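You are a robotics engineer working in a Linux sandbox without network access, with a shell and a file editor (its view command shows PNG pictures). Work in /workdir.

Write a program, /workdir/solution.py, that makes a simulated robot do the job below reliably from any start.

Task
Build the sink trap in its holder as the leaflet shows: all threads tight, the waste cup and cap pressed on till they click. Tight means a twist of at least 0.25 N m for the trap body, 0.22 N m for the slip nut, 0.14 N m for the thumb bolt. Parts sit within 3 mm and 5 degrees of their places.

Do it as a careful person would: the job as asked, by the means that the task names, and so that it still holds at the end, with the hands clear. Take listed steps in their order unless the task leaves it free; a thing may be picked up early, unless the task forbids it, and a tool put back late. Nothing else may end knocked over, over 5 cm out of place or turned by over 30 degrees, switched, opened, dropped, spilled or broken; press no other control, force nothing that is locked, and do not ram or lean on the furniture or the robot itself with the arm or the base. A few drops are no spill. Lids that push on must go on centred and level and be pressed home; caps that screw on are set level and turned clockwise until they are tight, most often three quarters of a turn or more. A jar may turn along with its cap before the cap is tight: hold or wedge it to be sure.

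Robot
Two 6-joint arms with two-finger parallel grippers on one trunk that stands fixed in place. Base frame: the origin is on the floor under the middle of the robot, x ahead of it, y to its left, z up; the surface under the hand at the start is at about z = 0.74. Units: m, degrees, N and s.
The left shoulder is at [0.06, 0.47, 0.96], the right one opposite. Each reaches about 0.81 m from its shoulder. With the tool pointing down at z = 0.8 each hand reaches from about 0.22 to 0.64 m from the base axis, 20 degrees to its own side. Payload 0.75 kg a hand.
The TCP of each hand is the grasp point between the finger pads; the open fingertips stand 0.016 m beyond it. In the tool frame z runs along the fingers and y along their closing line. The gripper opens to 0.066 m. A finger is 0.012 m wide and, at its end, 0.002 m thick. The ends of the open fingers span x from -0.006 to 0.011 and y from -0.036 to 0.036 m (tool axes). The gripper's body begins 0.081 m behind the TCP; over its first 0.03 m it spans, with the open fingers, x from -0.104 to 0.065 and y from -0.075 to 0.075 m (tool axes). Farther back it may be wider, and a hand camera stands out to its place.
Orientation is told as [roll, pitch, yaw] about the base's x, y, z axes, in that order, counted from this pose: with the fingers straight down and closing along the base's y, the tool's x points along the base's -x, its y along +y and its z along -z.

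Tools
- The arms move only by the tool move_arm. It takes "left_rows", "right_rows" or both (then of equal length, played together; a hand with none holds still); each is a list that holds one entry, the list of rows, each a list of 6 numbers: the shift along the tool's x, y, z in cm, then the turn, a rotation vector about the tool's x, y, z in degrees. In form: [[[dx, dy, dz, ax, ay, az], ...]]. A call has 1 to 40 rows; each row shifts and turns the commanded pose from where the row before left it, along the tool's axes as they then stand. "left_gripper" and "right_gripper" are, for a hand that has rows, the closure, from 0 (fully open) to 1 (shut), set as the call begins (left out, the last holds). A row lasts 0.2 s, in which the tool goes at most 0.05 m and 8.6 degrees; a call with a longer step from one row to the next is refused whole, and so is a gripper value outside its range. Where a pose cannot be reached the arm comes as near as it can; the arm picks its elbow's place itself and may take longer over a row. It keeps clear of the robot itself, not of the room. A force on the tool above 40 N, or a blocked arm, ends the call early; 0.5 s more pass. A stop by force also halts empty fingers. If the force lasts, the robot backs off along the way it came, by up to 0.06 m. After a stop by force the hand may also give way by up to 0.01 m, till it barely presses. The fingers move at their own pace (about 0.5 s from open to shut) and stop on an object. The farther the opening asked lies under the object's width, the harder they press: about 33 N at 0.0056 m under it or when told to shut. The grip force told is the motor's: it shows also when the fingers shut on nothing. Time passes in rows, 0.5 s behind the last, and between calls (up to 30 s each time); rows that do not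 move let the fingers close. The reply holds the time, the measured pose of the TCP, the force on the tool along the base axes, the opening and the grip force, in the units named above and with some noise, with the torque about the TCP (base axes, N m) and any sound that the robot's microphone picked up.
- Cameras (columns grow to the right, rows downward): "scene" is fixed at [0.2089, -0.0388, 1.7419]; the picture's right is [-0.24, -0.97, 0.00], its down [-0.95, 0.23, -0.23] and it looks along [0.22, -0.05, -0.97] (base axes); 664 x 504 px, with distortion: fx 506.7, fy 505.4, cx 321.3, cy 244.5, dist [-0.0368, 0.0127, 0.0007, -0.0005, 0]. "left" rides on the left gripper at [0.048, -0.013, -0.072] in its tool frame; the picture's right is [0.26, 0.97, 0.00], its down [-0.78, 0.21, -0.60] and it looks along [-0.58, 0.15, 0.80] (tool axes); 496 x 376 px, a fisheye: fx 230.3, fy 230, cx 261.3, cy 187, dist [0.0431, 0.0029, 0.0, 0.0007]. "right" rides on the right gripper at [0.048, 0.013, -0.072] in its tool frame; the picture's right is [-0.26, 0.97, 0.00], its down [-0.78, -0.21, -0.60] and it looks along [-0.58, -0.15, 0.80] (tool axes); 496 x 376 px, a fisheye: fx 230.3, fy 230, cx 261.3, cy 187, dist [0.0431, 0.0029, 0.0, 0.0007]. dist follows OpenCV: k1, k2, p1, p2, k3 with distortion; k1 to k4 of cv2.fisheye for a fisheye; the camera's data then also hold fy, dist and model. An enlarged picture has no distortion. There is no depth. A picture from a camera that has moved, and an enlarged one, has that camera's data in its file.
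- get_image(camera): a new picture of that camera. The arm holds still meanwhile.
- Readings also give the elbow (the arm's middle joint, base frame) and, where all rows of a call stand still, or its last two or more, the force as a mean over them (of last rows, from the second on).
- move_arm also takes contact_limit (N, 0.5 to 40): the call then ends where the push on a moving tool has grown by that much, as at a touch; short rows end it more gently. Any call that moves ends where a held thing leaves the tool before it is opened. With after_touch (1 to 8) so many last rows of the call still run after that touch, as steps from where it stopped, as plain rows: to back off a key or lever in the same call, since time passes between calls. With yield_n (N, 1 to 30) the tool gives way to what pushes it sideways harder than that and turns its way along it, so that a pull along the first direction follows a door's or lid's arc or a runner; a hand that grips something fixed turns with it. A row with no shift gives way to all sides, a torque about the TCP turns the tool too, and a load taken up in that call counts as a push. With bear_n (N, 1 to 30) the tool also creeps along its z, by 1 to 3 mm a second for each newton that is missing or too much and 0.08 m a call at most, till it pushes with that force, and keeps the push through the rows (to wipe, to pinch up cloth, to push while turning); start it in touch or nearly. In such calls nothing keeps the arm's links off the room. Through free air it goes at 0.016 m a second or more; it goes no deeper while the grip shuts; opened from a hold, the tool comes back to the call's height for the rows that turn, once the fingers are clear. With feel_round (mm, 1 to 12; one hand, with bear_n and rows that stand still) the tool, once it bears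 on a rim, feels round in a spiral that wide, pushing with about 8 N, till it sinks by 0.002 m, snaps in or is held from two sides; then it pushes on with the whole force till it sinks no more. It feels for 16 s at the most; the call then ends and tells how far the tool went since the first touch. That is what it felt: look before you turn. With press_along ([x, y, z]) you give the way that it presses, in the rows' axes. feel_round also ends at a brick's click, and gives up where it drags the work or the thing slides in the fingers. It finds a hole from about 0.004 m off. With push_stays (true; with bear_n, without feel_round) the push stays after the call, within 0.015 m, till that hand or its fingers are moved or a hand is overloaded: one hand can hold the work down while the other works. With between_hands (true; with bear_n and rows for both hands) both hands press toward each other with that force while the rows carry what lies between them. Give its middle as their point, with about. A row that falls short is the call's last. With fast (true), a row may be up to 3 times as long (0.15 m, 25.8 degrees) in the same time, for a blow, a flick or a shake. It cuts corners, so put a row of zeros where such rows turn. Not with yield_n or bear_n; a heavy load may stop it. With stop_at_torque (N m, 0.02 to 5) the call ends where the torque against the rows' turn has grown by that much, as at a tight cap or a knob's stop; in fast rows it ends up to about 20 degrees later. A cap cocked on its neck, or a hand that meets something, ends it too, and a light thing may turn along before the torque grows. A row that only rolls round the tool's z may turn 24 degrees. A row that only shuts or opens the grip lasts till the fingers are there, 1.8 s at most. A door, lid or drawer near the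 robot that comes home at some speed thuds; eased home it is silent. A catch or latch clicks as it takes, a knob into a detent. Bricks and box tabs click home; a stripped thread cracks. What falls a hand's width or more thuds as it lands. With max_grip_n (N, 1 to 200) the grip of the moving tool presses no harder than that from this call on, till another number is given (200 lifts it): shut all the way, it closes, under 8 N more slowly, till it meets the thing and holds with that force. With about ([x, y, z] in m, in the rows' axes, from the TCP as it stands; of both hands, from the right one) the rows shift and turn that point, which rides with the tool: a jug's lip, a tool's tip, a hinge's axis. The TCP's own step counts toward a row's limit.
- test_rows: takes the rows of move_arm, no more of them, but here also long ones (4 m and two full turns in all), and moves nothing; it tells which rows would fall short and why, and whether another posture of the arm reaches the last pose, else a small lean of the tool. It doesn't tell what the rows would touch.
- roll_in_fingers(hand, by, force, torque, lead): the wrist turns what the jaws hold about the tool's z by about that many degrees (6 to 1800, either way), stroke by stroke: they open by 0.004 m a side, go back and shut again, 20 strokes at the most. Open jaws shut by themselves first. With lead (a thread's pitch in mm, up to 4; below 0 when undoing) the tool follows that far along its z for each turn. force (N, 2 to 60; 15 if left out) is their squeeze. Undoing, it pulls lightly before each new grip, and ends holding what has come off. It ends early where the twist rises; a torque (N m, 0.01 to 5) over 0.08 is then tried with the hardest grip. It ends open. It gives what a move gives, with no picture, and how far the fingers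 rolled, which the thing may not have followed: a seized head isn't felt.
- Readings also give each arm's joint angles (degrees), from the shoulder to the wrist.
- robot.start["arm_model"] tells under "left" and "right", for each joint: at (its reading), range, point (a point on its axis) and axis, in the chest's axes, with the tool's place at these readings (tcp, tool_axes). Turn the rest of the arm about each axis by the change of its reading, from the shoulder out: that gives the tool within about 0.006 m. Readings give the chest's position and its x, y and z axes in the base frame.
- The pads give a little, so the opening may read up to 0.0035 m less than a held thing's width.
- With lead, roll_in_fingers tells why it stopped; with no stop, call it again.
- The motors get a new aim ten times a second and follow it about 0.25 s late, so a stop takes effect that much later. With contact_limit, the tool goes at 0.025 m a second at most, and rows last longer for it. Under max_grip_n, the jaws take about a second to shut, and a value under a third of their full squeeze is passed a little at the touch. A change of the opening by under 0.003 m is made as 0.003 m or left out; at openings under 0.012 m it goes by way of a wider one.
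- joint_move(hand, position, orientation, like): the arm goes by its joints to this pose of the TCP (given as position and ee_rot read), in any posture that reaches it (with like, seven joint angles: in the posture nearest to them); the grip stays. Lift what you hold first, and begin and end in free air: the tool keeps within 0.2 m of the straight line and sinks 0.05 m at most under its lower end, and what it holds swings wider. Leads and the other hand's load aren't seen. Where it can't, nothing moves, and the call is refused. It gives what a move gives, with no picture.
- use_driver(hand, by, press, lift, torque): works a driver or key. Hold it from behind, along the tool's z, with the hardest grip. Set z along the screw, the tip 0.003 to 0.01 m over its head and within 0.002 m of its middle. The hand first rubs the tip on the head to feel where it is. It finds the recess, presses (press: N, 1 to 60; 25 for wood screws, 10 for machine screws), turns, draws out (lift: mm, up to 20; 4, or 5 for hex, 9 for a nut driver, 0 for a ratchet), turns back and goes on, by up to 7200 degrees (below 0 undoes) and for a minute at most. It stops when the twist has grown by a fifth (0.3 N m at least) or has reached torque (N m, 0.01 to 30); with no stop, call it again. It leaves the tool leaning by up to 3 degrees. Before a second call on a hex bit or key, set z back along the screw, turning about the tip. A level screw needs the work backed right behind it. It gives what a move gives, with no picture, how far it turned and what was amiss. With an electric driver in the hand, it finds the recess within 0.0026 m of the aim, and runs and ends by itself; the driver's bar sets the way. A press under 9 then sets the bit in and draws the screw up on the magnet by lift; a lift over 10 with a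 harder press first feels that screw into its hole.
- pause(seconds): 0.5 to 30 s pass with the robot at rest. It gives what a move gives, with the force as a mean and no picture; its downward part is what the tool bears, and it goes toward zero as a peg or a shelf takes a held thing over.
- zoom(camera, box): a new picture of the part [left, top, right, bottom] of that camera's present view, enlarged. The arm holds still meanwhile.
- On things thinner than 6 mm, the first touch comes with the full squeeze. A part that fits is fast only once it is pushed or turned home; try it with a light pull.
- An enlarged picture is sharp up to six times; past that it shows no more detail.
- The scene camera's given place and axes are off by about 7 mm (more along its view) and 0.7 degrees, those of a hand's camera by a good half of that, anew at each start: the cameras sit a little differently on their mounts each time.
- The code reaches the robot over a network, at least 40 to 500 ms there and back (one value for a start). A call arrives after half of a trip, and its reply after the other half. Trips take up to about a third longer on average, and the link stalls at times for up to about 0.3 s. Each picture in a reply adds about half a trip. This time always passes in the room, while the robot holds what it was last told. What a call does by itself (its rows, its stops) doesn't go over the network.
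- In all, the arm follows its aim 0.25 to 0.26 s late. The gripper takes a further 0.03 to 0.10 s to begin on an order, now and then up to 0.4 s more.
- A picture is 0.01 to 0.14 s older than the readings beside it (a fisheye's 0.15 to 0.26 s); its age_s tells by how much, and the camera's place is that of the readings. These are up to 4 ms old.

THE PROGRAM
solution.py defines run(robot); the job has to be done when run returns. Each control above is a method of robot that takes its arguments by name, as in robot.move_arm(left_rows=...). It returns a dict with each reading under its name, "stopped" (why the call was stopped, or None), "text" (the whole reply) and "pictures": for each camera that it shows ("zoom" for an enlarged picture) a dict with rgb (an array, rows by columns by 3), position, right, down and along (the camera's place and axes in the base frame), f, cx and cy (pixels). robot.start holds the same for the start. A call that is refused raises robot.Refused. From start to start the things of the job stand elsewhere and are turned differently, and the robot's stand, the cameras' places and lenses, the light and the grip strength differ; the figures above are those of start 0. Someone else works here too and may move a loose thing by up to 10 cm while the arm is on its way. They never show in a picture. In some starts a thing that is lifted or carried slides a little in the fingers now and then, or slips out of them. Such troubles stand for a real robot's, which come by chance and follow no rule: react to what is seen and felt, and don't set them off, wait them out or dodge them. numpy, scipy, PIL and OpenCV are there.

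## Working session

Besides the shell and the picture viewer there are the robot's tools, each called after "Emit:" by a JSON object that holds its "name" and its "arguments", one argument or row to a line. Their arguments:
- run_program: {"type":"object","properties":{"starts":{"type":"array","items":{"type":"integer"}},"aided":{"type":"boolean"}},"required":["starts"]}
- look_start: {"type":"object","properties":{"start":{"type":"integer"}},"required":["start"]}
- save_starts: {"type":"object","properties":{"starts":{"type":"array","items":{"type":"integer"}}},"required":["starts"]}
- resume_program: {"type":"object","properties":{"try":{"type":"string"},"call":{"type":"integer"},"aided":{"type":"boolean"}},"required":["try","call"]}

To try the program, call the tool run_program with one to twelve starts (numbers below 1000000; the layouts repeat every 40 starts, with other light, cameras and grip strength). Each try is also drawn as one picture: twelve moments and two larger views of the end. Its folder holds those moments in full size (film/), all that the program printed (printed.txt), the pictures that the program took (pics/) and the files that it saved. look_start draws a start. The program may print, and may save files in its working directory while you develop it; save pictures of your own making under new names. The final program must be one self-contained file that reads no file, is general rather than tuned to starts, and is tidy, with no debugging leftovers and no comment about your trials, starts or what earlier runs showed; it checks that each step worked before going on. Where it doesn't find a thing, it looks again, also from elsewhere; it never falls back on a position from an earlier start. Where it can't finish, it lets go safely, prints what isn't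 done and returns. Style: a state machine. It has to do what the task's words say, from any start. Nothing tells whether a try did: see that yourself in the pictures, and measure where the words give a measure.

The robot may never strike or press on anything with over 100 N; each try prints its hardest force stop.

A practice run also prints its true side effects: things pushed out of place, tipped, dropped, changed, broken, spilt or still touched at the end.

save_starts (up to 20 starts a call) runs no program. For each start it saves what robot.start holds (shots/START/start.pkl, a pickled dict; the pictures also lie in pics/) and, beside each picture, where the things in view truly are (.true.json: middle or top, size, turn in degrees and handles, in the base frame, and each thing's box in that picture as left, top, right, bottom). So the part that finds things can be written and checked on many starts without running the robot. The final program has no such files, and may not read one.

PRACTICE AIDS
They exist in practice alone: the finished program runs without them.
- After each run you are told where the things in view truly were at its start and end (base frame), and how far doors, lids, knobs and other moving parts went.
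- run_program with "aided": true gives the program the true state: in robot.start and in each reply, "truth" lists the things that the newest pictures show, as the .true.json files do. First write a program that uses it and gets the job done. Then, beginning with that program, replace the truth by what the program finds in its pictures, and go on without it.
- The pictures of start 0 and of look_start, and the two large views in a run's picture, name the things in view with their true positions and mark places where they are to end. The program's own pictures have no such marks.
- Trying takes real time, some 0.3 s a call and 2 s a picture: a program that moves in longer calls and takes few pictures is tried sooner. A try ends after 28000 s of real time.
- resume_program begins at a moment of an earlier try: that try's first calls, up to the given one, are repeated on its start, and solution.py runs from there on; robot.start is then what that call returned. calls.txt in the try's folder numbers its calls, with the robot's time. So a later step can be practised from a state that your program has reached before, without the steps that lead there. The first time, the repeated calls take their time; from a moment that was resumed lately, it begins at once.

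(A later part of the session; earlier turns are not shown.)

View /tmp/m.png

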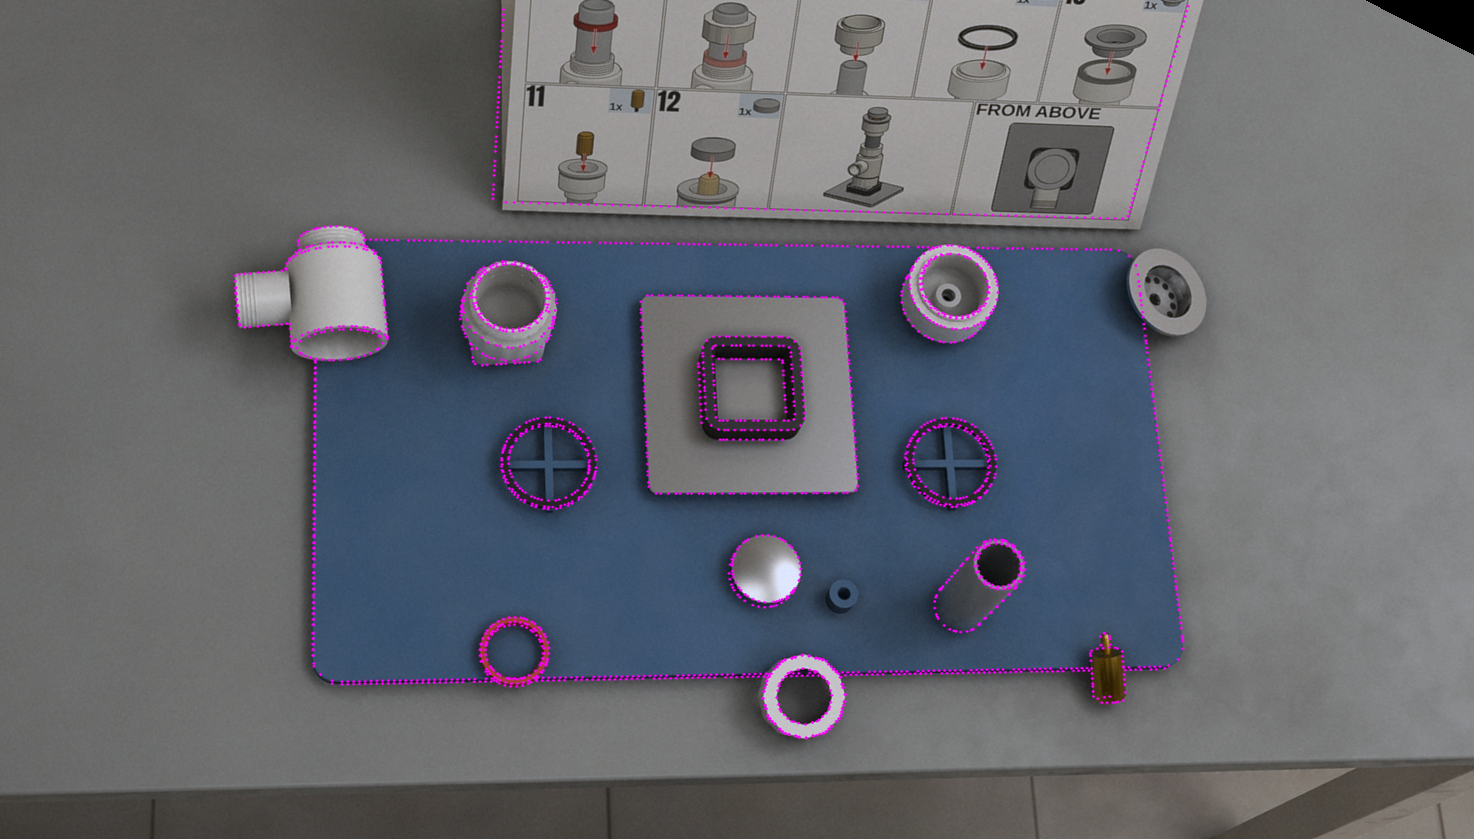

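```bash
cd /workdir; ls; wc -l src/*; cat mk.py; ls runs | tail -20
```

```text
T.pkl
build.py
dev
intrap.pkl
last.sh
mk.py
mont.py
old
pics
runs
shots
solution.py
src
start0
tab.py
tab2.py
test
   191 src/a_geometry.py
   251 src/b_shapes.py
   298 src/c_vision.py
   288 src/d_arm.py
   194 src/e_parts.py
   299 src/f_seeing.py
    80 src/g_looking.py
   259 src/h_planning.py
   336 src/i_hands.py
   255 src/j_job.py
   123 src/z_dev.py
  2574 total
"""python3 mk.py final | python3 mk.py [stop_after=99] [minutes=75] [resume pickle]"""
import sys,glob
src=''.join(open(f).read() for f in sorted(glob.glob('/workdir/src/[a-y]_*.py')))
a=sys.argv[1:]
if a[:1]!=['final']:
    a+=['99','75',''][len(a):]
    src+=f'\n\nSTOP_AFTER, MINUTES, RESUME = {a[0]}, {a[1]}, {a[2]!r}\n'+open('/workdir/src/z_dev.py').read()
open('/workdir/solution.py','w').write(src)
compile(src,'solution.py','exec')
039_start22
039_start225
039_start23
039_start24
039_start28
039_start29
039_start7
039_start8
040_start217
040_start251
040_start253
040_start259
040_start261
040_start270
040_start272
040_start274
040_start275
040_start277
040_start278
040_start279
```

```bash
cd /workdir; cat src/e_parts.py
```

```text
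# ------------------------------------------------------------------------------------------- parts

FROM_THE_TOP = (8, 20, 28, 36, 44, 52, 60, 68)  # angles between the fingers and the part's axis
FROM_THE_SIDE = (80, 90, 100)
FROM_THE_FOOT = (112, 124, 136, 148)


@dataclass(frozen=True)
class Grip:
    """The pad's height on the part's axis, the width that the fingers read there, and how they may come."""
    height: float
    width: float
    pitches: tuple = FROM_THE_TOP
    aside: float = 0.0

    @property
    def opening(self):
        return min((self.width + (14 if self.aside else 18)) * MM, FULL_OPENING)

    def holds(self, width):
        return abs(width - self.width * MM) < min(3.5, 0.7 * self.width) * MM

    def tool(self, heading, pitch, flip=0.0):
        """The tool's pose in the part's frame."""
        return rz(heading) @ shift(0, self.aside * MM, self.height * MM) @ hand_pose(0.0, pitch, flip)


@dataclass(eq=False)
class Part:
    """One step of the leaflet. Heights are those of the part's foot above the board."""
    name: str
    shape: Shape
    colour: str
    joining: str  # set down, dropped over a neck, pressed or screwed
    mouth: float  # where it first meets the trap on its way down
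    entry: float  # how far down it goes without force
    seat: float  # where it ends
    grips: tuple
    sides: int = 0  # in how many turns about its axis it is alike; 0 if round
    reversible: bool = False  # whether it looks the same upside down
    lying: tuple = ()  # the rolls at which it can lie on its side
    stands: bool = True
    most_tilt: float = 7.0  # that it may seem to have in the trap
    turns: float = 0.0
    tight: float = 0.0  # N m
    steadied: bool = False  # whether the other hand must keep the part below from turning along
    poke: Grip = None  # how the fingers push it home, or a ring to the middle, without holding it

    @property
    def height(self):
        return self.shape.bounds[1][2]

    def middle(self, pose):
        return pose @ shift(z=self.height / 2)

    def sits_right(self, pose, level):
        """For its pose on the trap's axis. A thin ring may hang on its way, since the next part takes it down."""
        x, y, z = apply(pose, self.height * UP) - self.height * UP
        highest = max(level + (4 if self.turns else 2.5) * MM, (self.mouth - 2) * MM if self.height < 10 * MM else 0)
        return np.hypot(x, y) < (5 if self.turns else 3) * MM and tilt_of(pose) < self.most_tilt * DEG and z < highest

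    def rivals(self, pose):
        """Nearby poses that a fit may have missed: spun if the part is not round, leaning if it is flat."""
        if self.sides:
            steps = np.arange(7, 180 / self.sides, 7) * DEG
            return pose @ rz(np.c_[steps, -steps].ravel())
        ways = circle(6 if self.height < 18 * MM else 0)
        return self.middle(pose) @ rz(ways) @ ry(4 * DEG) @ rz(-ways) @ shift(z=-self.height / 2)

    def alike(self, pose):
        """The poses that are as good as this one."""
        return pose @ rz(circle(self.sides or 24))


WALL_GRIPS = (Grip(6, 2.4, aside=26.5), Grip(6, 2.4, aside=-26.5))
STEPS = (
    Part("sediment cup", SEDIMENT_CUP, "pale", "set", 28, 10, 10,
         (Grip(52.2, 47), Grip(30, 55, FROM_THE_SIDE + FROM_THE_FOOT)), sides=4),
    Part("lower sealing ring", SEALING_RING, "black", "drop", 66, 67, 54, WALL_GRIPS,
         reversible=True, poke=Grip(8, 56)),
    Part("trap body", TRAP_BODY, "pale", "screw", 66, 66, 58.5,
         (Grip(64.2, 38.5), Grip(5, 55.5, FROM_THE_SIDE + FROM_THE_FOOT)), sides=1,
         lying=(77, -77), turns=3.01, tight=0.25),
    Part("dip tube", DIP_TUBE, "pale", "set", 126, 91, 91,
         (Grip(82, 31), Grip(47.5, 31, FROM_THE_SIDE)), reversible=True, lying=(0,)),
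    Part("red washer", RED_WASHER, "red", "set", 186, 126, 126, (Grip(7.5, 39),), reversible=True),
    Part("slip nut", SLIP_NUT, "pale", "screw", 186, 125, 117,
         (Grip(12.7, 47.6), Grip(7.3, 47.6, FROM_THE_FOOT)), turns=3.05, tight=0.22),
    Part("waste cup", WASTE_CUP, "pale", "press", 186, 175, 171.5,
         (Grip(30.7, 55.3), Grip(26, 55.3, FROM_THE_SIDE + FROM_THE_FOOT)), poke=Grip(44, 46.5)),
    Part("upper sealing ring", SEALING_RING, "black", "drop", 212.5, 213.5, 209.4, WALL_GRIPS,
         reversible=True, most_tilt=1.8, poke=Grip(-1, 56)),
    Part("waste strainer", STRAINER, "pale", "set", 212.5, 199, 199, (Grip(17.7, 58),), most_tilt=1.8),
    Part("thumb bolt", THUMB_BOLT, "gold", "screw", 203, 194, 189.2,
         (Grip(36.7, 18.5), Grip(26, 18.5, FROM_THE_SIDE + FROM_THE_FOOT)),
         lying=(0,), stands=False, turns=4.75, tight=0.14, steadied=True),
    Part("waste cap", WASTE_CAP, "pale", "press", 231, 224, 222, (Grip(9.2, 41),), poke=Grip(19.5, 8)),
)
PARTS = {part.name: part for part in STEPS}


class World:
    """Where the board, the holder, the parts that are in the trap and the loose ones are believed to be."""

    def __init__(self):
        self.board = Thing("board", BOARD, np.eye(4))
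        self.holder = Thing("holder", HOLDER, np.eye(4))
        self.leaflet = Thing("leaflet", LEAFLET, np.eye(4))
        self.trap = []
        self.levels = {}  # the height above the board of each part in the trap
        self.loose, self.last_loose = {}, {}
        self.scene_mending = None  # the motion from the scene camera's told pose to its true one
        self.steadied = False  # whether a hand holds the trap

    def fittings(self):
        return Thing("fittings", BOARD_FITTINGS, self.board.pose)

    def obstacles(self, but=()):
        things = [Thing("stand", ROBOT_STAND, np.eye(4)), Thing("post", BOLT_POST, self.board.pose @ BOLT_POST_PLACE),
                  self.leaflet, self.holder, *self.trap, *self.loose.values()]
        return [thing for thing in things if thing.name not in [other.name for other in but]]

    def top_near(self, point):
        """The height of the highest thing under a hand that is at this point."""
        skins = [apply(thing.pose, thing.shape.skin) for thing in (*self.trap, *self.loose.values())]
        return max(skin[norm((skin - point)[:, :2]) < 50 * MM, 2].max(initial=BOARD_TOP + 10 * MM)
                   for skin in skins + [point[None] - UP])

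    def ground_level(self, points, inset=0.0, fittings=True):
        """The height of what lies under each point: the table, the board, the holder or the board's fittings."""
        level = np.full(len(points), TABLE_TOP)
        for thing in [self.board, self.holder] + [self.fittings()] * fittings:
            x, y, _ = apply(inverse(thing.pose), points).T
            for (x0, x1), (y0, y1), (_, top) in thing.shape.boxes:
                over = (x > x0 + inset) & (x < x1 - inset) & (y > y0 + inset) & (y < y1 - inset)
                level[over] = np.maximum(level[over], BOARD_TOP + top)
        return level

    def rested(self, part, pose, level_within=4):
        """The pose made level if it nearly is, and lowered or raised till the part touches the ground."""
        middle = part.middle(pose)[:3, 3]
        if middle[2] > BOARD_TOP + 58 * MM:
            return pose
        lean = tilt_of(pose) - np.round(tilt_of(pose) / (np.pi / 2)) * np.pi / 2
        if abs(lean) < level_within * DEG:
            pose = twisted(pose, np.r_[unit(np.cross(pose[:3, 2], UP)) * lean, 0, 0, 0], middle)
        skin = apply(pose, part.shape.skin)
        return raised(pose, (self.ground_level(skin, 0.5 * MM, fittings=part.joining == "drop") - skin[:, 2]).max())

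    def axis(self, but=None):
        """The trap's axis at the board's level, as its highest rigid part gives it, turned like the holder."""
        rigid = [thing for thing in self.trap if PARTS[thing.name].height > 10 * MM and thing is not but]
        if not rigid:
            return self.holder.pose
        top = max(rigid, key=lambda thing: self.levels[thing.name] + PARTS[thing.name].height)
        return top.pose @ shift(z=-self.levels[top.name]) @ rz(yaw_of(self.holder.pose) - yaw_of(top.pose))

    def note_loose(self, part, pose):
        self.loose[part.name] = self.last_loose[part.name] = Thing(part.name, part.shape, pose)

    def foot_first(self, part, pose):
        """Of two ends that look alike, the foot is the one nearer to where the part last stood, or to the board."""
        before, ends = self.last_loose.get(part.name, self.board).pose, np.outer((0, part.height), UP)
        poses = [pose] + [pose @ shift(z=part.height) @ rx(np.pi)] * part.reversible
        return min(poses, key=lambda one: norm(apply(one, ends) - apply(before, ends)).sum())

    def sort_rings(self):
        """Of two loose rings, the left one is to go in first."""
        rings = [thing for thing in self.loose.values() if thing.shape is SEALING_RING]
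        if len(rings) == 2:
            right, left = sorted((ring.pose for ring in rings), key=lambda pose: pose[1, 3])
            self.loose["lower sealing ring"].pose, self.loose["upper sealing ring"].pose = left, right

    def put_in_trap(self, part, level, yaw):
        self.take_from_trap(part)
        axis = self.axis()
        self.trap.append(Thing(part.name, part.shape, axis @ shift(z=level) @ rz(yaw - yaw_of(axis))))
        self.levels[part.name] = level

    def take_from_trap(self, part):
        self.trap = [thing for thing in self.trap if thing.name != part.name]

    def in_trap(self, part):
        return next((thing for thing in self.trap if thing.name == part.name), None)

    def straighten(self):
        """Stands the trap upright on its foot, as it does when left alone."""
        if self.trap and not self.steadied:
            foot = np.clip(apply(inverse(self.holder.pose), self.trap[0].pose[:3, 3]), -1.5 * MM, 1.5 * MM)
            x, y, _ = apply(self.holder.pose, foot)
            for thing in self.trap:
                thing.pose = shift(x, y, BOARD_TOP + self.levels[thing.name]) @ rz(yaw_of(thing.pose))
```

```bash
cd /workdir; cat src/f_seeing.py
```

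```text
# ------------------------------------------------------------------------------------------ seeing

WORK_AREA = np.array([(-0.26, -0.40), (0.22, 0.42)])  # corners about the holder's place on the board
SCENE_CAMERA_DOUBT = (0.45, (4.5, 4.5, 9))


def stitched_view(link, corners, resolution=0.6 * MM):
    """Enlarged pictures from the scene camera, joined into one view that covers the corners."""
    plain = View.of(link.robot.start["pictures"]["scene"])
    along = corners.mean(0) - plain.eye
    zoom = np.clip(norm(along) / resolution / plain.focal, 1, 5.5)
    right = unit(np.cross(along, np.cross(corners[1] - corners[0], along)))
    pose = shift(*plain.eye)
    pose[:3, :3] = np.c_[right, np.cross(unit(along), right), unit(along)]
    span = View(plain.rgb, zoom * plain.focal, (0, 0), pose).pixels(corners)
    width, height = np.minimum(np.ptp(span, axis=0), 2200).astype(int)
    view = View(np.zeros((height, width, 3), np.uint8), zoom * plain.focal, -span.min(0), pose)
    wanted = cv2.convexHull(plain.pixels(corners).astype(np.float32))
    first, last = np.maximum(wanted.min((0, 1)), 0), np.minimum(wanted.max((0, 1)), plain.size)
    size = plain.size / zoom
    counts = np.ceil((last - first) / (0.92 * size)).astype(int)
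    deepest = np.zeros((height, width), np.uint8)
    for index in np.ndindex(*counts):
        corner = np.clip(first + (last - first) * (np.array(index) + 0.5) / counts - size / 2, 0, plain.size - size)
        box = corner + size * np.array([(0, 0), (1, 0), (1, 1), (0, 1)])
        if cv2.intersectConvexConvex(wanted, box.astype(np.float32))[0] > 0.02 * size.prod():
            tile = link.zoom("scene", [*box[0], *box[2]])
            warp = partial(cv2.warpPerspective, M=view.projection @ inverse(tile.projection), dsize=(width, height))
            rows, columns = (np.minimum(np.arange(n), np.arange(n)[::-1]) for n in tile.rgb.shape[:2])
            depth = warp(np.minimum(np.minimum.outer(rows, columns), 255).astype(np.uint8))
            view.rgb[depth > deepest] = warp(tile.rgb, flags=cv2.INTER_CUBIC)[depth > deepest]
            deepest = np.maximum(deepest, depth)
    return view


def blue_board(view):
    """The board's rough pose, from the largest blue patch."""
    count, labels, stats, _ = cv2.connectedComponentsWithStats(view.masks["blue"].astype(np.uint8))
    if count < 2:
        raise Setback("the blue board is not in sight")
    patch = view.on_level(np.argwhere(labels == 1 + stats[1:, cv2.CC_STAT_AREA].argmax())[:, ::-1], BOARD_TOP)
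    corners = cv2.boxPoints(cv2.minAreaRect(patch[:, :2].astype(np.float32))).astype(float)
    x, y = min(corners[1] - corners[0], corners[2] - corners[1], key=norm)
    return shift(*corners.mean(0), BOARD_TOP) @ rz(np.arctan(y / x)) @ shift(x=-np.mean(BOARD_OUTLINE[:2]) * MM)


def best_fit(fits, enough, rating=Fit.quality):
    """The best of the fits; they are made one by one until one is good enough."""
    best = None
    for fit in fits:
        if best is None or rating(fit) > rating(best):
            best = fit
        if rating(best) > enough:
            break
    return best


def fit_alone(view, things, blockers, freedoms, starts=((0, 0),), scale=1.0):
    """Fits things in a view whose camera is known: where they are, then by coarse searches from the starts."""
    def fits():
        yield Fit(view, things, blockers, freedoms).refine()
        for start in starts:
            fit = Fit(view, things, blockers, freedoms)
            fit.state[0, 3:5] = start
            fit.hunt(0, rounds=6, spacing=9, scale=scale)
            yield fit.refine()
    return best_fit(fits(), SURE_FIT)


def grid(xs, ys):
    """All pairs, those nearest to the origin first."""
    pairs = np.stack(np.meshgrid(xs, ys), -1).reshape(-1, 2)
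    return pairs[np.argsort(norm(pairs), kind="stable")]


def locate_board(view, world):
    """Fits the board in a scene view. The first such fit also mends the camera's pose, for this view and later ones.

    Each fault of the camera comes with the slide of the board that keeps its middle in place in the picture.
    """
    board, first = world.board, world.scene_mending is None
    mending = np.eye(4) if first else world.scene_mending
    view.pose = mending @ view.pose
    ray = board.pose[:3, 3] - view.eye
    faults = lever(ray) @ Freedom.within([], view.pose, *(SCENE_CAMERA_DOUBT if first else (0.01, 0.1))).root
    slides = np.outer(ray / ray[2], faults[5]) - faults[3:]
    freedoms = [Freedom([board], board.pose[:3, 3], faults + np.vstack([0 * slides, slides])),
                Freedom.within([board], board.pose, (0, 0, 2), (10, 10, 0))]

    def fits():
        for blur in (6, 4, 4, 3, 3, 2, 2, 1):
            fit = Fit(view, [board], [], freedoms)
            for k, scale in ((1, 1.0), (0, 1.5), (1, 0.3)):
                fit.hunt(k, rounds=5, spacing=20, scale=scale)
            yield fit.refine(blur).refine(blur / 2).refine().refine()

    fit = best_fit(fits(), 1)
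    if fit.quality() < FAIR_FIT:
        raise Setback("the board's outline is not clear")
    seen, found = fit.placed(board), shift(*slides @ fit.state[0]) @ fit.placed(board, slice(1, None))
    board.pose, world.scene_mending = found, found @ inverse(seen) @ mending
    view.pose = found @ inverse(seen) @ view.pose


def locate_holder(view, world):
    """Fits the holder, and moves what stands in it along."""
    world.straighten()
    holder = world.holder
    fit = fit_alone(view, [holder], world.trap, [Freedom.within([holder], holder.pose, (0, 0, 2), (4, 4, 0))])
    if fit.quality() < GOOD_FIT:
        anywhere = Freedom.within([holder, *world.trap], holder.pose, (0, 0, 25), (40, 40, 0))
        fit = best_fit([fit, fit_alone(view, [holder], world.trap, [anywhere], grid(*[range(-3, 4)] * 2), 0.6)], 1)
    if fit.quality() < FAIR_FIT:
        raise Setback("the holder is not in sight")
    motion = fit.motion(holder)
    for thing in (holder, *world.trap):
        thing.pose = motion @ thing.pose


def locate_leaflet(view, world):
    """Fits the leaflet that leans behind the board; unseen, it is taken to be right at the board's edge."""
    world.leaflet.pose = world.board.pose @ LEAFLET_PLACE
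    behind = Freedom.within([world.leaflet], shift(*world.leaflet.pose[:3, 3]), (0.3, 1, 8), (25, 25, 1))
    fit = fit_alone(view, [world.leaflet], [], [behind], grid([0], range(-5, 6)), 0.7)
    world.leaflet.pose = fit.placed(world.leaflet) if fit.quality() > FAIR_FIT else shift(-0.03) @ world.leaflet.pose


def rest_turns(part, any_way):
    """The orientations in which a part is usually found, or all in which it can rest."""
    count = 32 if part.height > 60 * MM else 16
    yaws = rz(circle(count))
    turns = list(yaws[:count // part.sides:2] if part.sides else yaws[:1]) if part.stands or any_way else []
    if part.height < 25 * MM and (part.joining != "drop" or any_way):
        turns += list(rz(circle(6)) @ ry(17 * DEG))
    if any_way and not part.reversible:
        turns += [turn @ rx(np.pi) for turn in turns]
    for roll in part.lying or ((0,) if any_way and part.height > 15 * MM else ()):
        for lean in (90, 106, 78) if any_way or part.height > 60 * MM else (90,):
            distinct = count // 2 if part.reversible else count
            turns += list(yaws[:distinct] @ ry(lean * DEG) @ rz(roll * DEG))
    return grounded(part, turns)


def grounded(part, turns):
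    """Poses of the part, turned in these ways, with its middle over the origin and its lowest point at 0."""
    centred = np.array(turns) @ shift(z=-part.height / 2)
    return raised(centred, -apply(centred, part.shape.skin)[..., 2].min(1))


def free_spots(view, world, part, area, blockers):
    """Points on the ground in an area where the view shows edges and the part's colour, and nothing known."""
    pixel = norm(apply(world.board.pose, np.r_[area.mean(0), 0]) - view.eye) / view.focal
    window = int(norm(np.subtract(*part.shape.bounds)) / pixel)
    busy, tinted = (cv2.blur(image.astype(np.float32), (window, window))
                    for image in (view.edge_map[0], view.masks[part.colour]))
    spots = np.mgrid[area[0, 0]:area[1, 0]:4 * pixel, area[0, 1]:area[1, 1]:4 * pixel].reshape(2, -1).T
    spots = apply(world.board.pose, np.c_[spots, np.zeros(len(spots))])
    spots = spots[spots[:, 0] > TABLE_FRONT]
    spots[:, 2] = world.ground_level(spots, fittings=False)
    middles = spots + UP * min(part.height / 2, 25 * MM)
    seen = view.pixels(middles)
    places = view.index(seen)
    likely = np.flatnonzero(view.shows(seen, window / 4) & (busy.take(places, mode="clip") > 1.2 / window)
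                            & (tinted.take(places, mode="clip") > 0.04))
    likely = likely[~hidden(middles[likely], view.eye, blockers)]
    likely = likely[(clearance(spots[likely] + 8 * MM * UP, 0, solids(world)) > 0)
                    & (norm(spots[likely] - world.holder.pose[:3, 3]) > 40 * MM)]
    return spots[likely], pixel


def scan(view, world, part, area, blockers, any_way):
    """Slides the part's outline over an area of the table; gives the likeliest poses, the best first."""
    spots, pixel = free_spots(view, world, part, area, blockers)
    size = max(0.115 * pixel * view.focal, 30 * MM)
    cells = np.floor((spots[:, :2] - spots[:, :2].min(0, initial=1)) / size) @ (1, 1000)
    turns, layer, found = rest_turns(part, any_way), 20 * MM, []
    for cell in np.unique(cells):
        members = spots[cells == cell]
        middle = np.argmin(norm(members - members.mean(0)))
        moves = np.array([view.index(view.pixels(members + (k + 0.5) * layer * UP)) for k in range(6)])
        moves -= moves[:, middle, None]
        for turn in turns:
            pose = shift(*members[middle]) @ turn
            points, tangents, _ = outline(view, [Thing(part.name, part.shape, pose)], [], 8 * MM / pixel)
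            edges, core = (view.index(view.pixels(p))[:, None] + moves[((p - members[middle]) @ UP / layer).astype(int)]
                           for p in (points, apply(pose, part.shape.core[::2])))
            score = view.closeness(edges, view.normals(points, tangents), 7) - 0.4 * len(points)
            score[view.masks[part.colour].take(core, mode="clip").mean(0) < 0.35] = 0
            for _ in range(2):
                best = score.argmax()
                if score[best] > 0:
                    found.append((score[best], shift(*members[best]) @ turn))
                score[(abs(members - members[best]) < 25 * MM).all(1)] = 0
    return [pose for _, pose in sorted(found, key=lambda entry: -entry[0])]


def fit_loose(view, world, part, pose, blockers):
    """Fits a loose part from a rough pose; gives evidence, quality and pose.

    A level rest is believed sooner than a leaning one, above all where there is no step to lean on.
    """
    thing, found = Thing(part.name, part.shape, pose), [(0.0, 0.0, pose)]
    for lean, starts, belief in ((8, [(0, 0)], 0.0), (6, [], 0.93), (0.7, [], 1.0)):
        thing.pose = world.rested(part, thing.pose, level_within=4 if lean > 1 else 35)
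        fit = fit_alone(view, [thing], blockers, part_freedoms(thing, lean, 2.5), starts)
        thing.pose = fit.placed(thing)
        if fit.quality() < POOR_FIT:
            break
        if lean > 1 and np.ptp(world.ground_level(apply(thing.pose, part.shape.skin))) < MM:
            belief *= 0.8
        if shows_colour(view, part, thing.pose, blockers):
            found.append((belief * fit.evidence(), min(fit.quality(), fit.weakest() + 0.1), thing.pose))
    return max(found, key=itemgetter(0))


def shows_colour(view, part, pose, blockers):
    """Whether most of the part is in sight, and has its colour there."""
    core = apply(pose, part.shape.core)
    seen = core[view.shows(view.pixels(core)) & ~hidden(core, view.eye, blockers)]
    return len(seen) > 0.4 * len(core) and view.masks[part.colour].take(view.index(view.pixels(seen))).mean() > 0.45


def part_freedoms(thing, lean, slide, rise=None):
    """A part may lean, turn, slide and rise a little (degrees and millimetres), and spin about its own axis."""
    middle = PARTS[thing.name].middle(thing.pose)
    return [Freedom.within([thing], shift(*middle[:3, 3]), (lean, lean, 7), (slide, slide, rise or 0.6 + lean / 10)),
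            Freedom.within([thing], middle, (0, 0, 6), 0)]


def solids(world):
    """The known parts, as far as they keep another one from being there or from being seen."""
    return [Thing(thing.name, thing.shape.filled, thing.pose) for thing in (*world.loose.values(), *world.trap)]


def is_new(view, world, part, pose):
    """Whether a part in this pose would be neither within nor behind the known ones."""
    core = apply(pose, part.shape.core)
    return np.mean(clearance(core, 0, solids(world)) < 0) < 0.2 and hidden(core, view.eye, solids(world)).mean() < 0.55


def may_be_drawn(view, world, part, pose):
    """Whether a part in this pose would show against the leaflet, whose drawings can pass for it."""
    return hidden(2 * apply(pose, part.shape.core) - view.eye, view.eye, [world.leaflet]).mean() > 0.3


def forget_moved(view, world):
    """Forgets the loose parts that are gone from their places, as far as these are in sight."""
    standing = [world.holder, *world.trap]
    for name, thing in list(world.loose.items()):
        in_sight = hidden(apply(thing.pose, thing.shape.core), view.eye, standing).mean() < 0.3
        if in_sight and fit_loose(view, world, PARTS[name], thing.pose, standing)[1] < GOOD_FIT:
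            del world.loose[name]


def find_part(view, world, part, area, blockers, any_way):
    """The quality and the pose of the best fit of a part in an area, apart from all that is known."""
    blockers = [world.leaflet, world.holder, *blockers, *solids(world)]
    tried, best = [], (0.0, 0.0, None)
    for pose in scan(view, world, part, area, blockers, any_way):
        middle = part.middle(pose)[:3, 3]
        if any_way and may_be_drawn(view, world, part, pose):
            continue
        if sum(norm(middle - other) < 20 * MM for other in tried) < 2 + 2 * any_way:
            tried.append(middle)
            found = fit_loose(view, world, part, pose, blockers)
            if found[0] > best[0] and is_new(view, world, part, found[2]):
                best = found
        if len(tried) == 8 + 6 * any_way or (len(tried) > 3 and best[1] > SURE_FIT):
            break
    return best[1:]


def find_parts(view, world, parts, area, blockers=()):
    """Notes the parts that a view shows as loose. The clearest fits have the first choice of a place.

    The cap has the last choice, since its plain outline also fits the necks of other parts.
    """
    first = [part for part in parts if part.shape is not WASTE_CAP and len(parts) > 1]
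    rounds = ((first, False, SURE_FIT), (first, False, 0.7), (parts, False, 0.7), (parts, True, 0.7))
    for wanted, any_way, bar in rounds:
        missing = [part for part in wanted if part.name not in world.loose]
        found = [(*find_part(view, world, part, area, blockers, any_way), part) for part in missing]
        for quality, pose, part in sorted(found, key=itemgetter(0), reverse=True):
            if quality > bar and is_new(view, world, part, pose):
                world.note_loose(part, world.foot_first(part, pose))


def clearance(points, radii, things, enough=40 * MM):
    """For each ball (or point) the gap to the nearest of the things; wider gaps count as `enough`."""
    flat, radii = points.reshape(-1, 3), np.broadcast_to(radii, points.shape[:-1]).ravel()
    gaps = np.full(len(flat), enough)
    for thing in things:
        local, (low, high) = apply(inverse(thing.pose), flat), thing.shape.bounds
        x, y, z = np.maximum(low - local, local - high).T
        near = np.flatnonzero(np.maximum(np.maximum(x, y), z) - radii < gaps)
        gaps[near] = np.minimum(gaps[near], thing.shape.distance(local[near]) - radii[near])
    return gaps.reshape(points.shape[:-1])
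```

```bash
cd /workdir; cat src/j_job.py; cat src/g_looking.py
```

```text
# --------------------------------------------------------------------------------------------- job

MOST_SETBACKS = 9  # for one part


class Job:
    """The state machine. Each state is a method that returns the next one, or None at the end."""

    def __init__(self, robot):
        self.link, self.world = Link(robot), World()
        self.hands = Hands(self.link, self.world)
        self.planner = self.hands.planner
        self.todo, self.progress = list(STEPS), Progress()
        self.board_found = False
        self.pick = None
        self.arm = None  # the one that last worked at the trap and still looks at it

    @property
    def part(self):
        return self.todo[0]

    def run(self, state):
        while state:
            try:
                state = state()
            except Exception as setback:  # whatever went wrong, the hands have to get clear and try again
                print(f"{self.part.name if self.todo else 'at the end'}: {setback}")
                self.progress.setbacks += 1
                state = self.recover if self.progress.setbacks <= MOST_SETBACKS and self.todo else self.give_up

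    def prepare(self):
        """Takes both arms off the board, and finds how their cameras sit."""
        for arm in self.hands.arms:
            arm.jump(self.hands.parkings[arm.side][0])
            arm.calibrate()
        return self.survey

    def survey(self):
        """Finds the board, the holder, the leaflet and the loose parts with the scene camera."""
        world, area, first = self.world, self.search_area(), self.world.scene_mending is None
        for arm in self.hands.arms:
            if first:
                arm.travel([self.hands.parkings[arm.side][1]])
            else:
                self.hands.park(arm, out_of_sight=True)
        if not self.board_found:
            size = View.of(self.link.robot.start["pictures"]["scene"]).size
            world.board.pose = blue_board(self.link.zoom("scene", (0, 0, *size)))
        corners = np.array([(x, y, z) for z, x, y in product((0, 0.08), area[:, 0], area[::-1, 1])])
        view, self.board_found = stitched_view(self.link, apply(world.board.pose, corners)), False
        locate_board(view, world)
        self.board_found = True
        if first:
            world.holder.pose = world.board.pose
            locate_leaflet(view, world)
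        locate_holder(view, world)
        forget_moved(view, world)
        find_parts(view, world, self.unplaced(), area)
        world.sort_rings()
        if self.progress.setbacks % 3 == 2:  # the scene camera may be misled, so the hands' cameras get a turn
            world.loose.pop(self.part.name, None)
        return self.plan

    def search_area(self):
        return WORK_AREA + np.array([(-0.02, -0.08), (0.02, 0.08)]) * min(self.progress.searches, 2)

    def unplaced(self):
        elsewhere = [thing.name for thing in (*self.world.trap, *(arm.load for arm in self.hands.arms if arm.load))]
        return [part for part in self.todo if part.name not in elsewhere]

    def spot(self, arm, point, reach):
        """Looks for the part round a point with a hand's camera, and tells whether it is there."""
        near = np.clip(apply(inverse(self.world.board.pose), point)[:2] + [(-reach,), (reach,)], *self.search_area())
        find_parts(arm.picture(), self.world, [self.part], near, [arm.gripper()])
        return self.part.name in self.world.loose

    def search(self):
        """Looks for the part with the hands' cameras: where it was last seen, then all over the table."""
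        area, last = self.search_area(), self.world.last_loose.get(self.part.name)
        self.progress.searches += 1
        spots = grid(np.linspace(*area[:, 0], 5)[1::2], np.linspace(*area[:, 1], 9)[1::2])
        points = list(apply(self.world.board.pose, np.c_[RANDOM.normal(spots, 15 * MM), np.zeros(len(spots))]))
        for point in ([last.pose[:3, 3]] if last else []) + points:
            with suppress(Setback):
                if self.spot(self.hands.face(point, (0.14, 0.2, 0.26), self.hands.arms), point, 0.16):
                    return self.plan
        raise Setback("it is nowhere to be seen")

    def plan(self):
        """Decides how to go on with the part."""
        for arm in self.hands.arms:
            if not arm.has_bearings:
                self.hands.take_bearings(arm, 10 * MM * self.progress.setbacks)
        if self.pick and self.pick.arm.load:
            well_held = fit_load(self.pick.arm.picture(), self.pick.arm, self.world) > FAIR_FIT
            return self.insert if well_held and self.progress.setbacks % 2 and self.pick.rest is None else self.stage
        if self.part.name not in self.world.loose:
            return self.inspect
        self.pick = self.planner.pick(self.part, 1.5 * self.progress.setbacks, self.progress.stagings)
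        return self.take

    def take(self):
        """Homes in on the part, grips it and lifts it. If it lies otherwise than it seemed, plans anew."""
        part, pick, arm = self.part, self.pick, self.pick.arm
        thing, held = self.world.loose[part.name], inverse(pick.pose) @ pick.tool
        thing.pose, self.arm = pick.pose, None
        planned_cost = self.planner.cost_of(part, pick, pick.tool)
        self.hands.park(self.hands.other(arm))
        self.hands.go(arm, backed(pick.tool, STAND_OFF), opening=pick.grip.opening)
        for doubt, distance in (((8, 3), 28 * MM), ((3, 1.5), None)):
            if not self.hands.finds(arm, thing, doubt, leniency=0.03 * self.progress.setbacks):
                return self.look_around
            tool = spun_like(thing.pose, pick.pose) @ held
            cost = self.planner.cost_of(part, pick, tool)
            if (cost > planned_cost + 2 or norm((tool - pick.tool)[:3, 3]) > 15 * MM) and self.progress.replans < 3:
                self.progress.replans += 1
                arm.glide(backed(pick.tool, STAND_OFF))
                return self.plan
            if not np.isfinite(cost):
                raise Setback("the hand cannot get at it")
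            if distance:
                arm.glide(backed(tool, distance))
        self.hands.close_in(arm, tool)
        self.hands.lift(arm, thing, pick.grip)
        self.progress.replans = 0
        return self.insert if pick.rest is None else self.stage

    def look_around(self):
        """The part is not where it was. The scene camera gets the first try to find it, the hand's the next."""
        arm, point = self.pick.arm, self.world.loose.pop(self.part.name).pose[:3, 3]
        arm.glide(backed(self.pick.tool, STAND_OFF))
        self.progress.replans += 1
        if self.progress.setbacks and self.progress.replans < 6 and self.spot(arm, point, 0.08):
            return self.plan
        raise Setback("it is not where it was")

    def stage(self):
        """Puts the part down where it can be taken in a better way."""
        arm = self.pick.arm
        self.hands.park(self.hands.other(arm))
        self.hands.put_down(arm, self.part, self.planner.put_down(arm, self.part, self.pick.rest))
        self.progress.stagings += 1
        if self.progress.stagings > 3:
            raise Setback("it has been put down too often")
        return self.plan

    def insert(self):
        """Brings the part into the trap; a thread gets its first turn and a push fit its push."""
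        part, arm = self.part, self.pick.arm
        spins, costs = self.planner.entering_costs(arm, part, inverse(arm.load.pose)[None], arm.width, LEEWAY)
        if not np.isfinite(costs.min()):
            return self.stage
        self.hands.park(self.hands.other(arm))
        self.link.sounds.clear()
        self.hands.enter(arm, part, spins[costs.argmin()])
        level = part.seat if part.joining in ("set", "drop") else part.entry
        self.world.put_in_trap(part, level * MM, yaw_of(arm.carried().pose))
        arm.load, self.progress.turned = None, 0.0
        if part.joining == "screw":
            self.hands.start_thread(arm, part, self.progress)
        elif part.joining == "press":
            self.hands.press(arm, part, self.progress)
        self.hands.release(arm, self.pick.grip.opening)
        self.arm = arm
        return self.inspect

    def inspect(self):
        """Looks how the part sits in the trap, and decides what is left to do with it."""
        part, world, progress = self.part, self.world, self.progress
        was_put_in, arm, self.arm = world.in_trap(part), self.arm, None
        sits_right, pose = self.hands.examine(arm, part)
        if pose is None and not was_put_in:
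            return self.search
        hangs = part.joining == "drop" and pose is not None and not sits_right
        if hangs and progress.pokes < 2 and norm(apply(inverse(world.axis()), pose[:3, 3])[:2]) < 5 * MM:
            return self.centre
        if not (sits_right or progress.fast):
            world.take_from_trap(part)
            if pose is not None:
                world.note_loose(part, pose)
        if not (sits_right or (progress.fast and progress.setbacks > 1)):
            raise Setback("it is not seen to sit right")
        home = sits_right and pose[2, 3] - BOARD_TOP < (part.entry + part.seat) / 2 * MM
        if part.joining == "screw" and progress.tightenings < (1 if home else 2):
            return self.screw
        if part.joining == "press" and not (progress.clicked or (home and progress.pokes > 1)):
            return self.press
        return self.tick_off

    def screw(self):
        part, hands = self.part, self.hands
        if part.steadied:
            sweep, helper, held = self.planner.steadying(part)
            hands.park(sweep.arm)
            hands.steady(helper, held)
        else:
            sweep = self.planner.sweep(hands.arms, part, part.grips[0])
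            hands.park(hands.other(sweep.arm))
        tight = hands.tighten(part, sweep, self.progress)
        self.progress.tightenings += tight
        if part.steadied:
            hands.release(helper, FULL_OPENING)
            self.world.steadied = False
        if not tight:
            raise Setback("it does not get tight")
        self.arm = sweep.arm
        return self.inspect

    def press(self):
        self.arm = self.hands.poke(self.part, self.progress)
        if not self.progress.clicked:
            raise Setback("it does not click")
        return self.inspect

    def centre(self):
        self.world.put_in_trap(self.part, self.part.seat * MM, 0.0)
        self.progress.pokes += 1
        self.arm = self.hands.centre(self.part)
        return self.inspect

    def tick_off(self):
        """Notes that the part is in its place, and turns to the next one."""
        part, self.progress = self.todo.pop(0), Progress()
        self.world.put_in_trap(part, part.seat * MM, yaw_of(self.world.in_trap(part).pose))
        print(f"{part.name}: done")
        if not self.todo:
            return self.finish
        return self.plan if self.part.name in self.world.loose else self.survey

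    def recover(self):
        """Brings the hands into free air and begins again with a look at everything."""
        self.arm = None
        self.hands.get_clear()
        return self.survey

    def finish(self):
        for arm in self.hands.arms:
            self.hands.park(arm)
        print("The sink trap is built.")

    def give_up(self):
        """Puts down what a hand holds, gets clear and says what is left."""
        for action in (self.hands.get_clear, self.unload, *(partial(self.hands.park, arm) for arm in self.hands.arms)):
            with suppress(Exception):
                action()
        print("Not done:", ", ".join(part.name for part in self.todo) or "taking the arms back")

    def unload(self):
        if self.pick and self.pick.arm.load:
            self.stage()


def run(robot):
    job = Job(robot)
    job.run(job.prepare)


# ----------------------------------------------------------------------------- the hand's own view

def look(view, arm, other_arm, world, focus=None, doubt=()):
    """Finds the hand camera against the board and all on it, and fits the focus within its doubt.

    Gives the fit, which tells how well each thing showed.
    """
    world.straighten()
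    slopes, camera_doubt = arm.camera_doubt()
    standing = [world.holder, *world.trap]
    loose = [thing for thing in world.loose.values() if thing is focus or view.shows(view.pixels(thing.pose[:3, 3]))]
    things = [world.board, *standing, *loose]
    blockers = [arm.gripper(), other_arm.gripper()] + ([arm.carried()] if arm.load else [])
    freedoms = [Freedom(things, view.eye, np.linalg.cholesky(camera_doubt)),
                Freedom.within(standing, world.holder.pose, (0, 0, 0.3), (0.5, 0.5, 0))]
    for swaying, play in ((world.trap, 0.7), (world.trap[3:], 0.2)):
        if swaying:
            freedoms.append(Freedom.within(swaying, swaying[0].pose, (0.4, 0.4, 2), (play, play, 0.3)))
    freedoms += [part_freedoms(thing, 3, 2.5)[0] for thing in loose if thing is not focus]
    if focus:
        freedoms += part_freedoms(focus, *doubt)

    def fits():
        for scale in (1.0, 1.0, 1.6, 2.5):
            fit = Fit(view, things, blockers, freedoms)
            fit.hunt(0, scale=scale)
            if focus:
                fit.hunt(len(freedoms) - 2, rounds=5, spacing=8, scale=scale)
            yield fit.refine()

    fit = best_fit(fits(), GOOD_FIT, lambda one: (one.quality() + one.quality([focus] if focus else None)) / 2)
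    if max(fit.quality(), fit.quality([thing for thing in things if thing is not focus])) < FAIR_FIT:
        if len(fit.owners) < 60 and not focus:
            return fit
        arm.lose_bearings()
        raise Setback(f"the {arm.side} hand's camera does not see what it should")
    root = freedoms[0].root
    camera = inverse(fit.motion(world.board)) @ view.pose
    arm.correct(camera, root @ fit.spread[:6, :6] @ root.T, slopes, camera_doubt)
    view.pose = arm.tool @ arm.mount
    found = [focus] if fit.quality([focus]) > FAIR_FIT else []
    for thing, pose in [(thing, fit.placed(thing, slice(1, None))) for thing in standing + found]:
        thing.pose = pose
    for thing in found:
        thing.pose = best_rival(view, thing, blockers + [other for other in standing + loose if other is not thing])
    arm.has_bearings = True
    return fit


def best_rival(view, thing, blockers):
    """The thing's pose, or a rival of it that fits better than the best of so many would by chance."""
    guesses = [Thing(thing.name, thing.shape, pose) for pose in (thing.pose, *PARTS[thing.name].rivals(thing.pose))]
    fits = [Fit(view, [guess], blockers, part_freedoms(guess, 1, 0.7)).refine() for guess in guesses]
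    best = np.argmax([fit.evidence() - (2.5 + 0.36 * len(fits)) * (k > 0) for k, fit in enumerate(fits)])
    return fits[best].placed(guesses[best]) if best else thing.pose


def fit_load(view, arm, world):
    """Finds how the part sits in the fingers, in which it may have slid or swung. Gives the fit's quality."""
    carried, blockers = arm.carried(), [arm.gripper(), *world.trap]
    spin = part_freedoms(carried, 0, 0)[1]

    def fits():
        for scale in (1, 2, 2, 4, 4):
            play = Freedom.within([carried], arm.tool @ shift(*PAD), (2, 4 * scale, 2), (1.5 * scale, 1, 1.5 * scale))
            fit = Fit(view, [carried], blockers, [play, spin])
            fit.hunt(0, rounds=4 + scale, spacing=7)
            yield fit.refine()

    def rating(fit):
        return fit.quality() - 0.005 * norm((fit.placed(carried) - carried.pose)[:3, 3]) / MM

    fit = best_fit(fits(), SURE_FIT, rating)
    if fit.quality() > FAIR_FIT:
        arm.load.pose = inverse(arm.tool) @ fit.placed(carried)
    return fit.quality()
```

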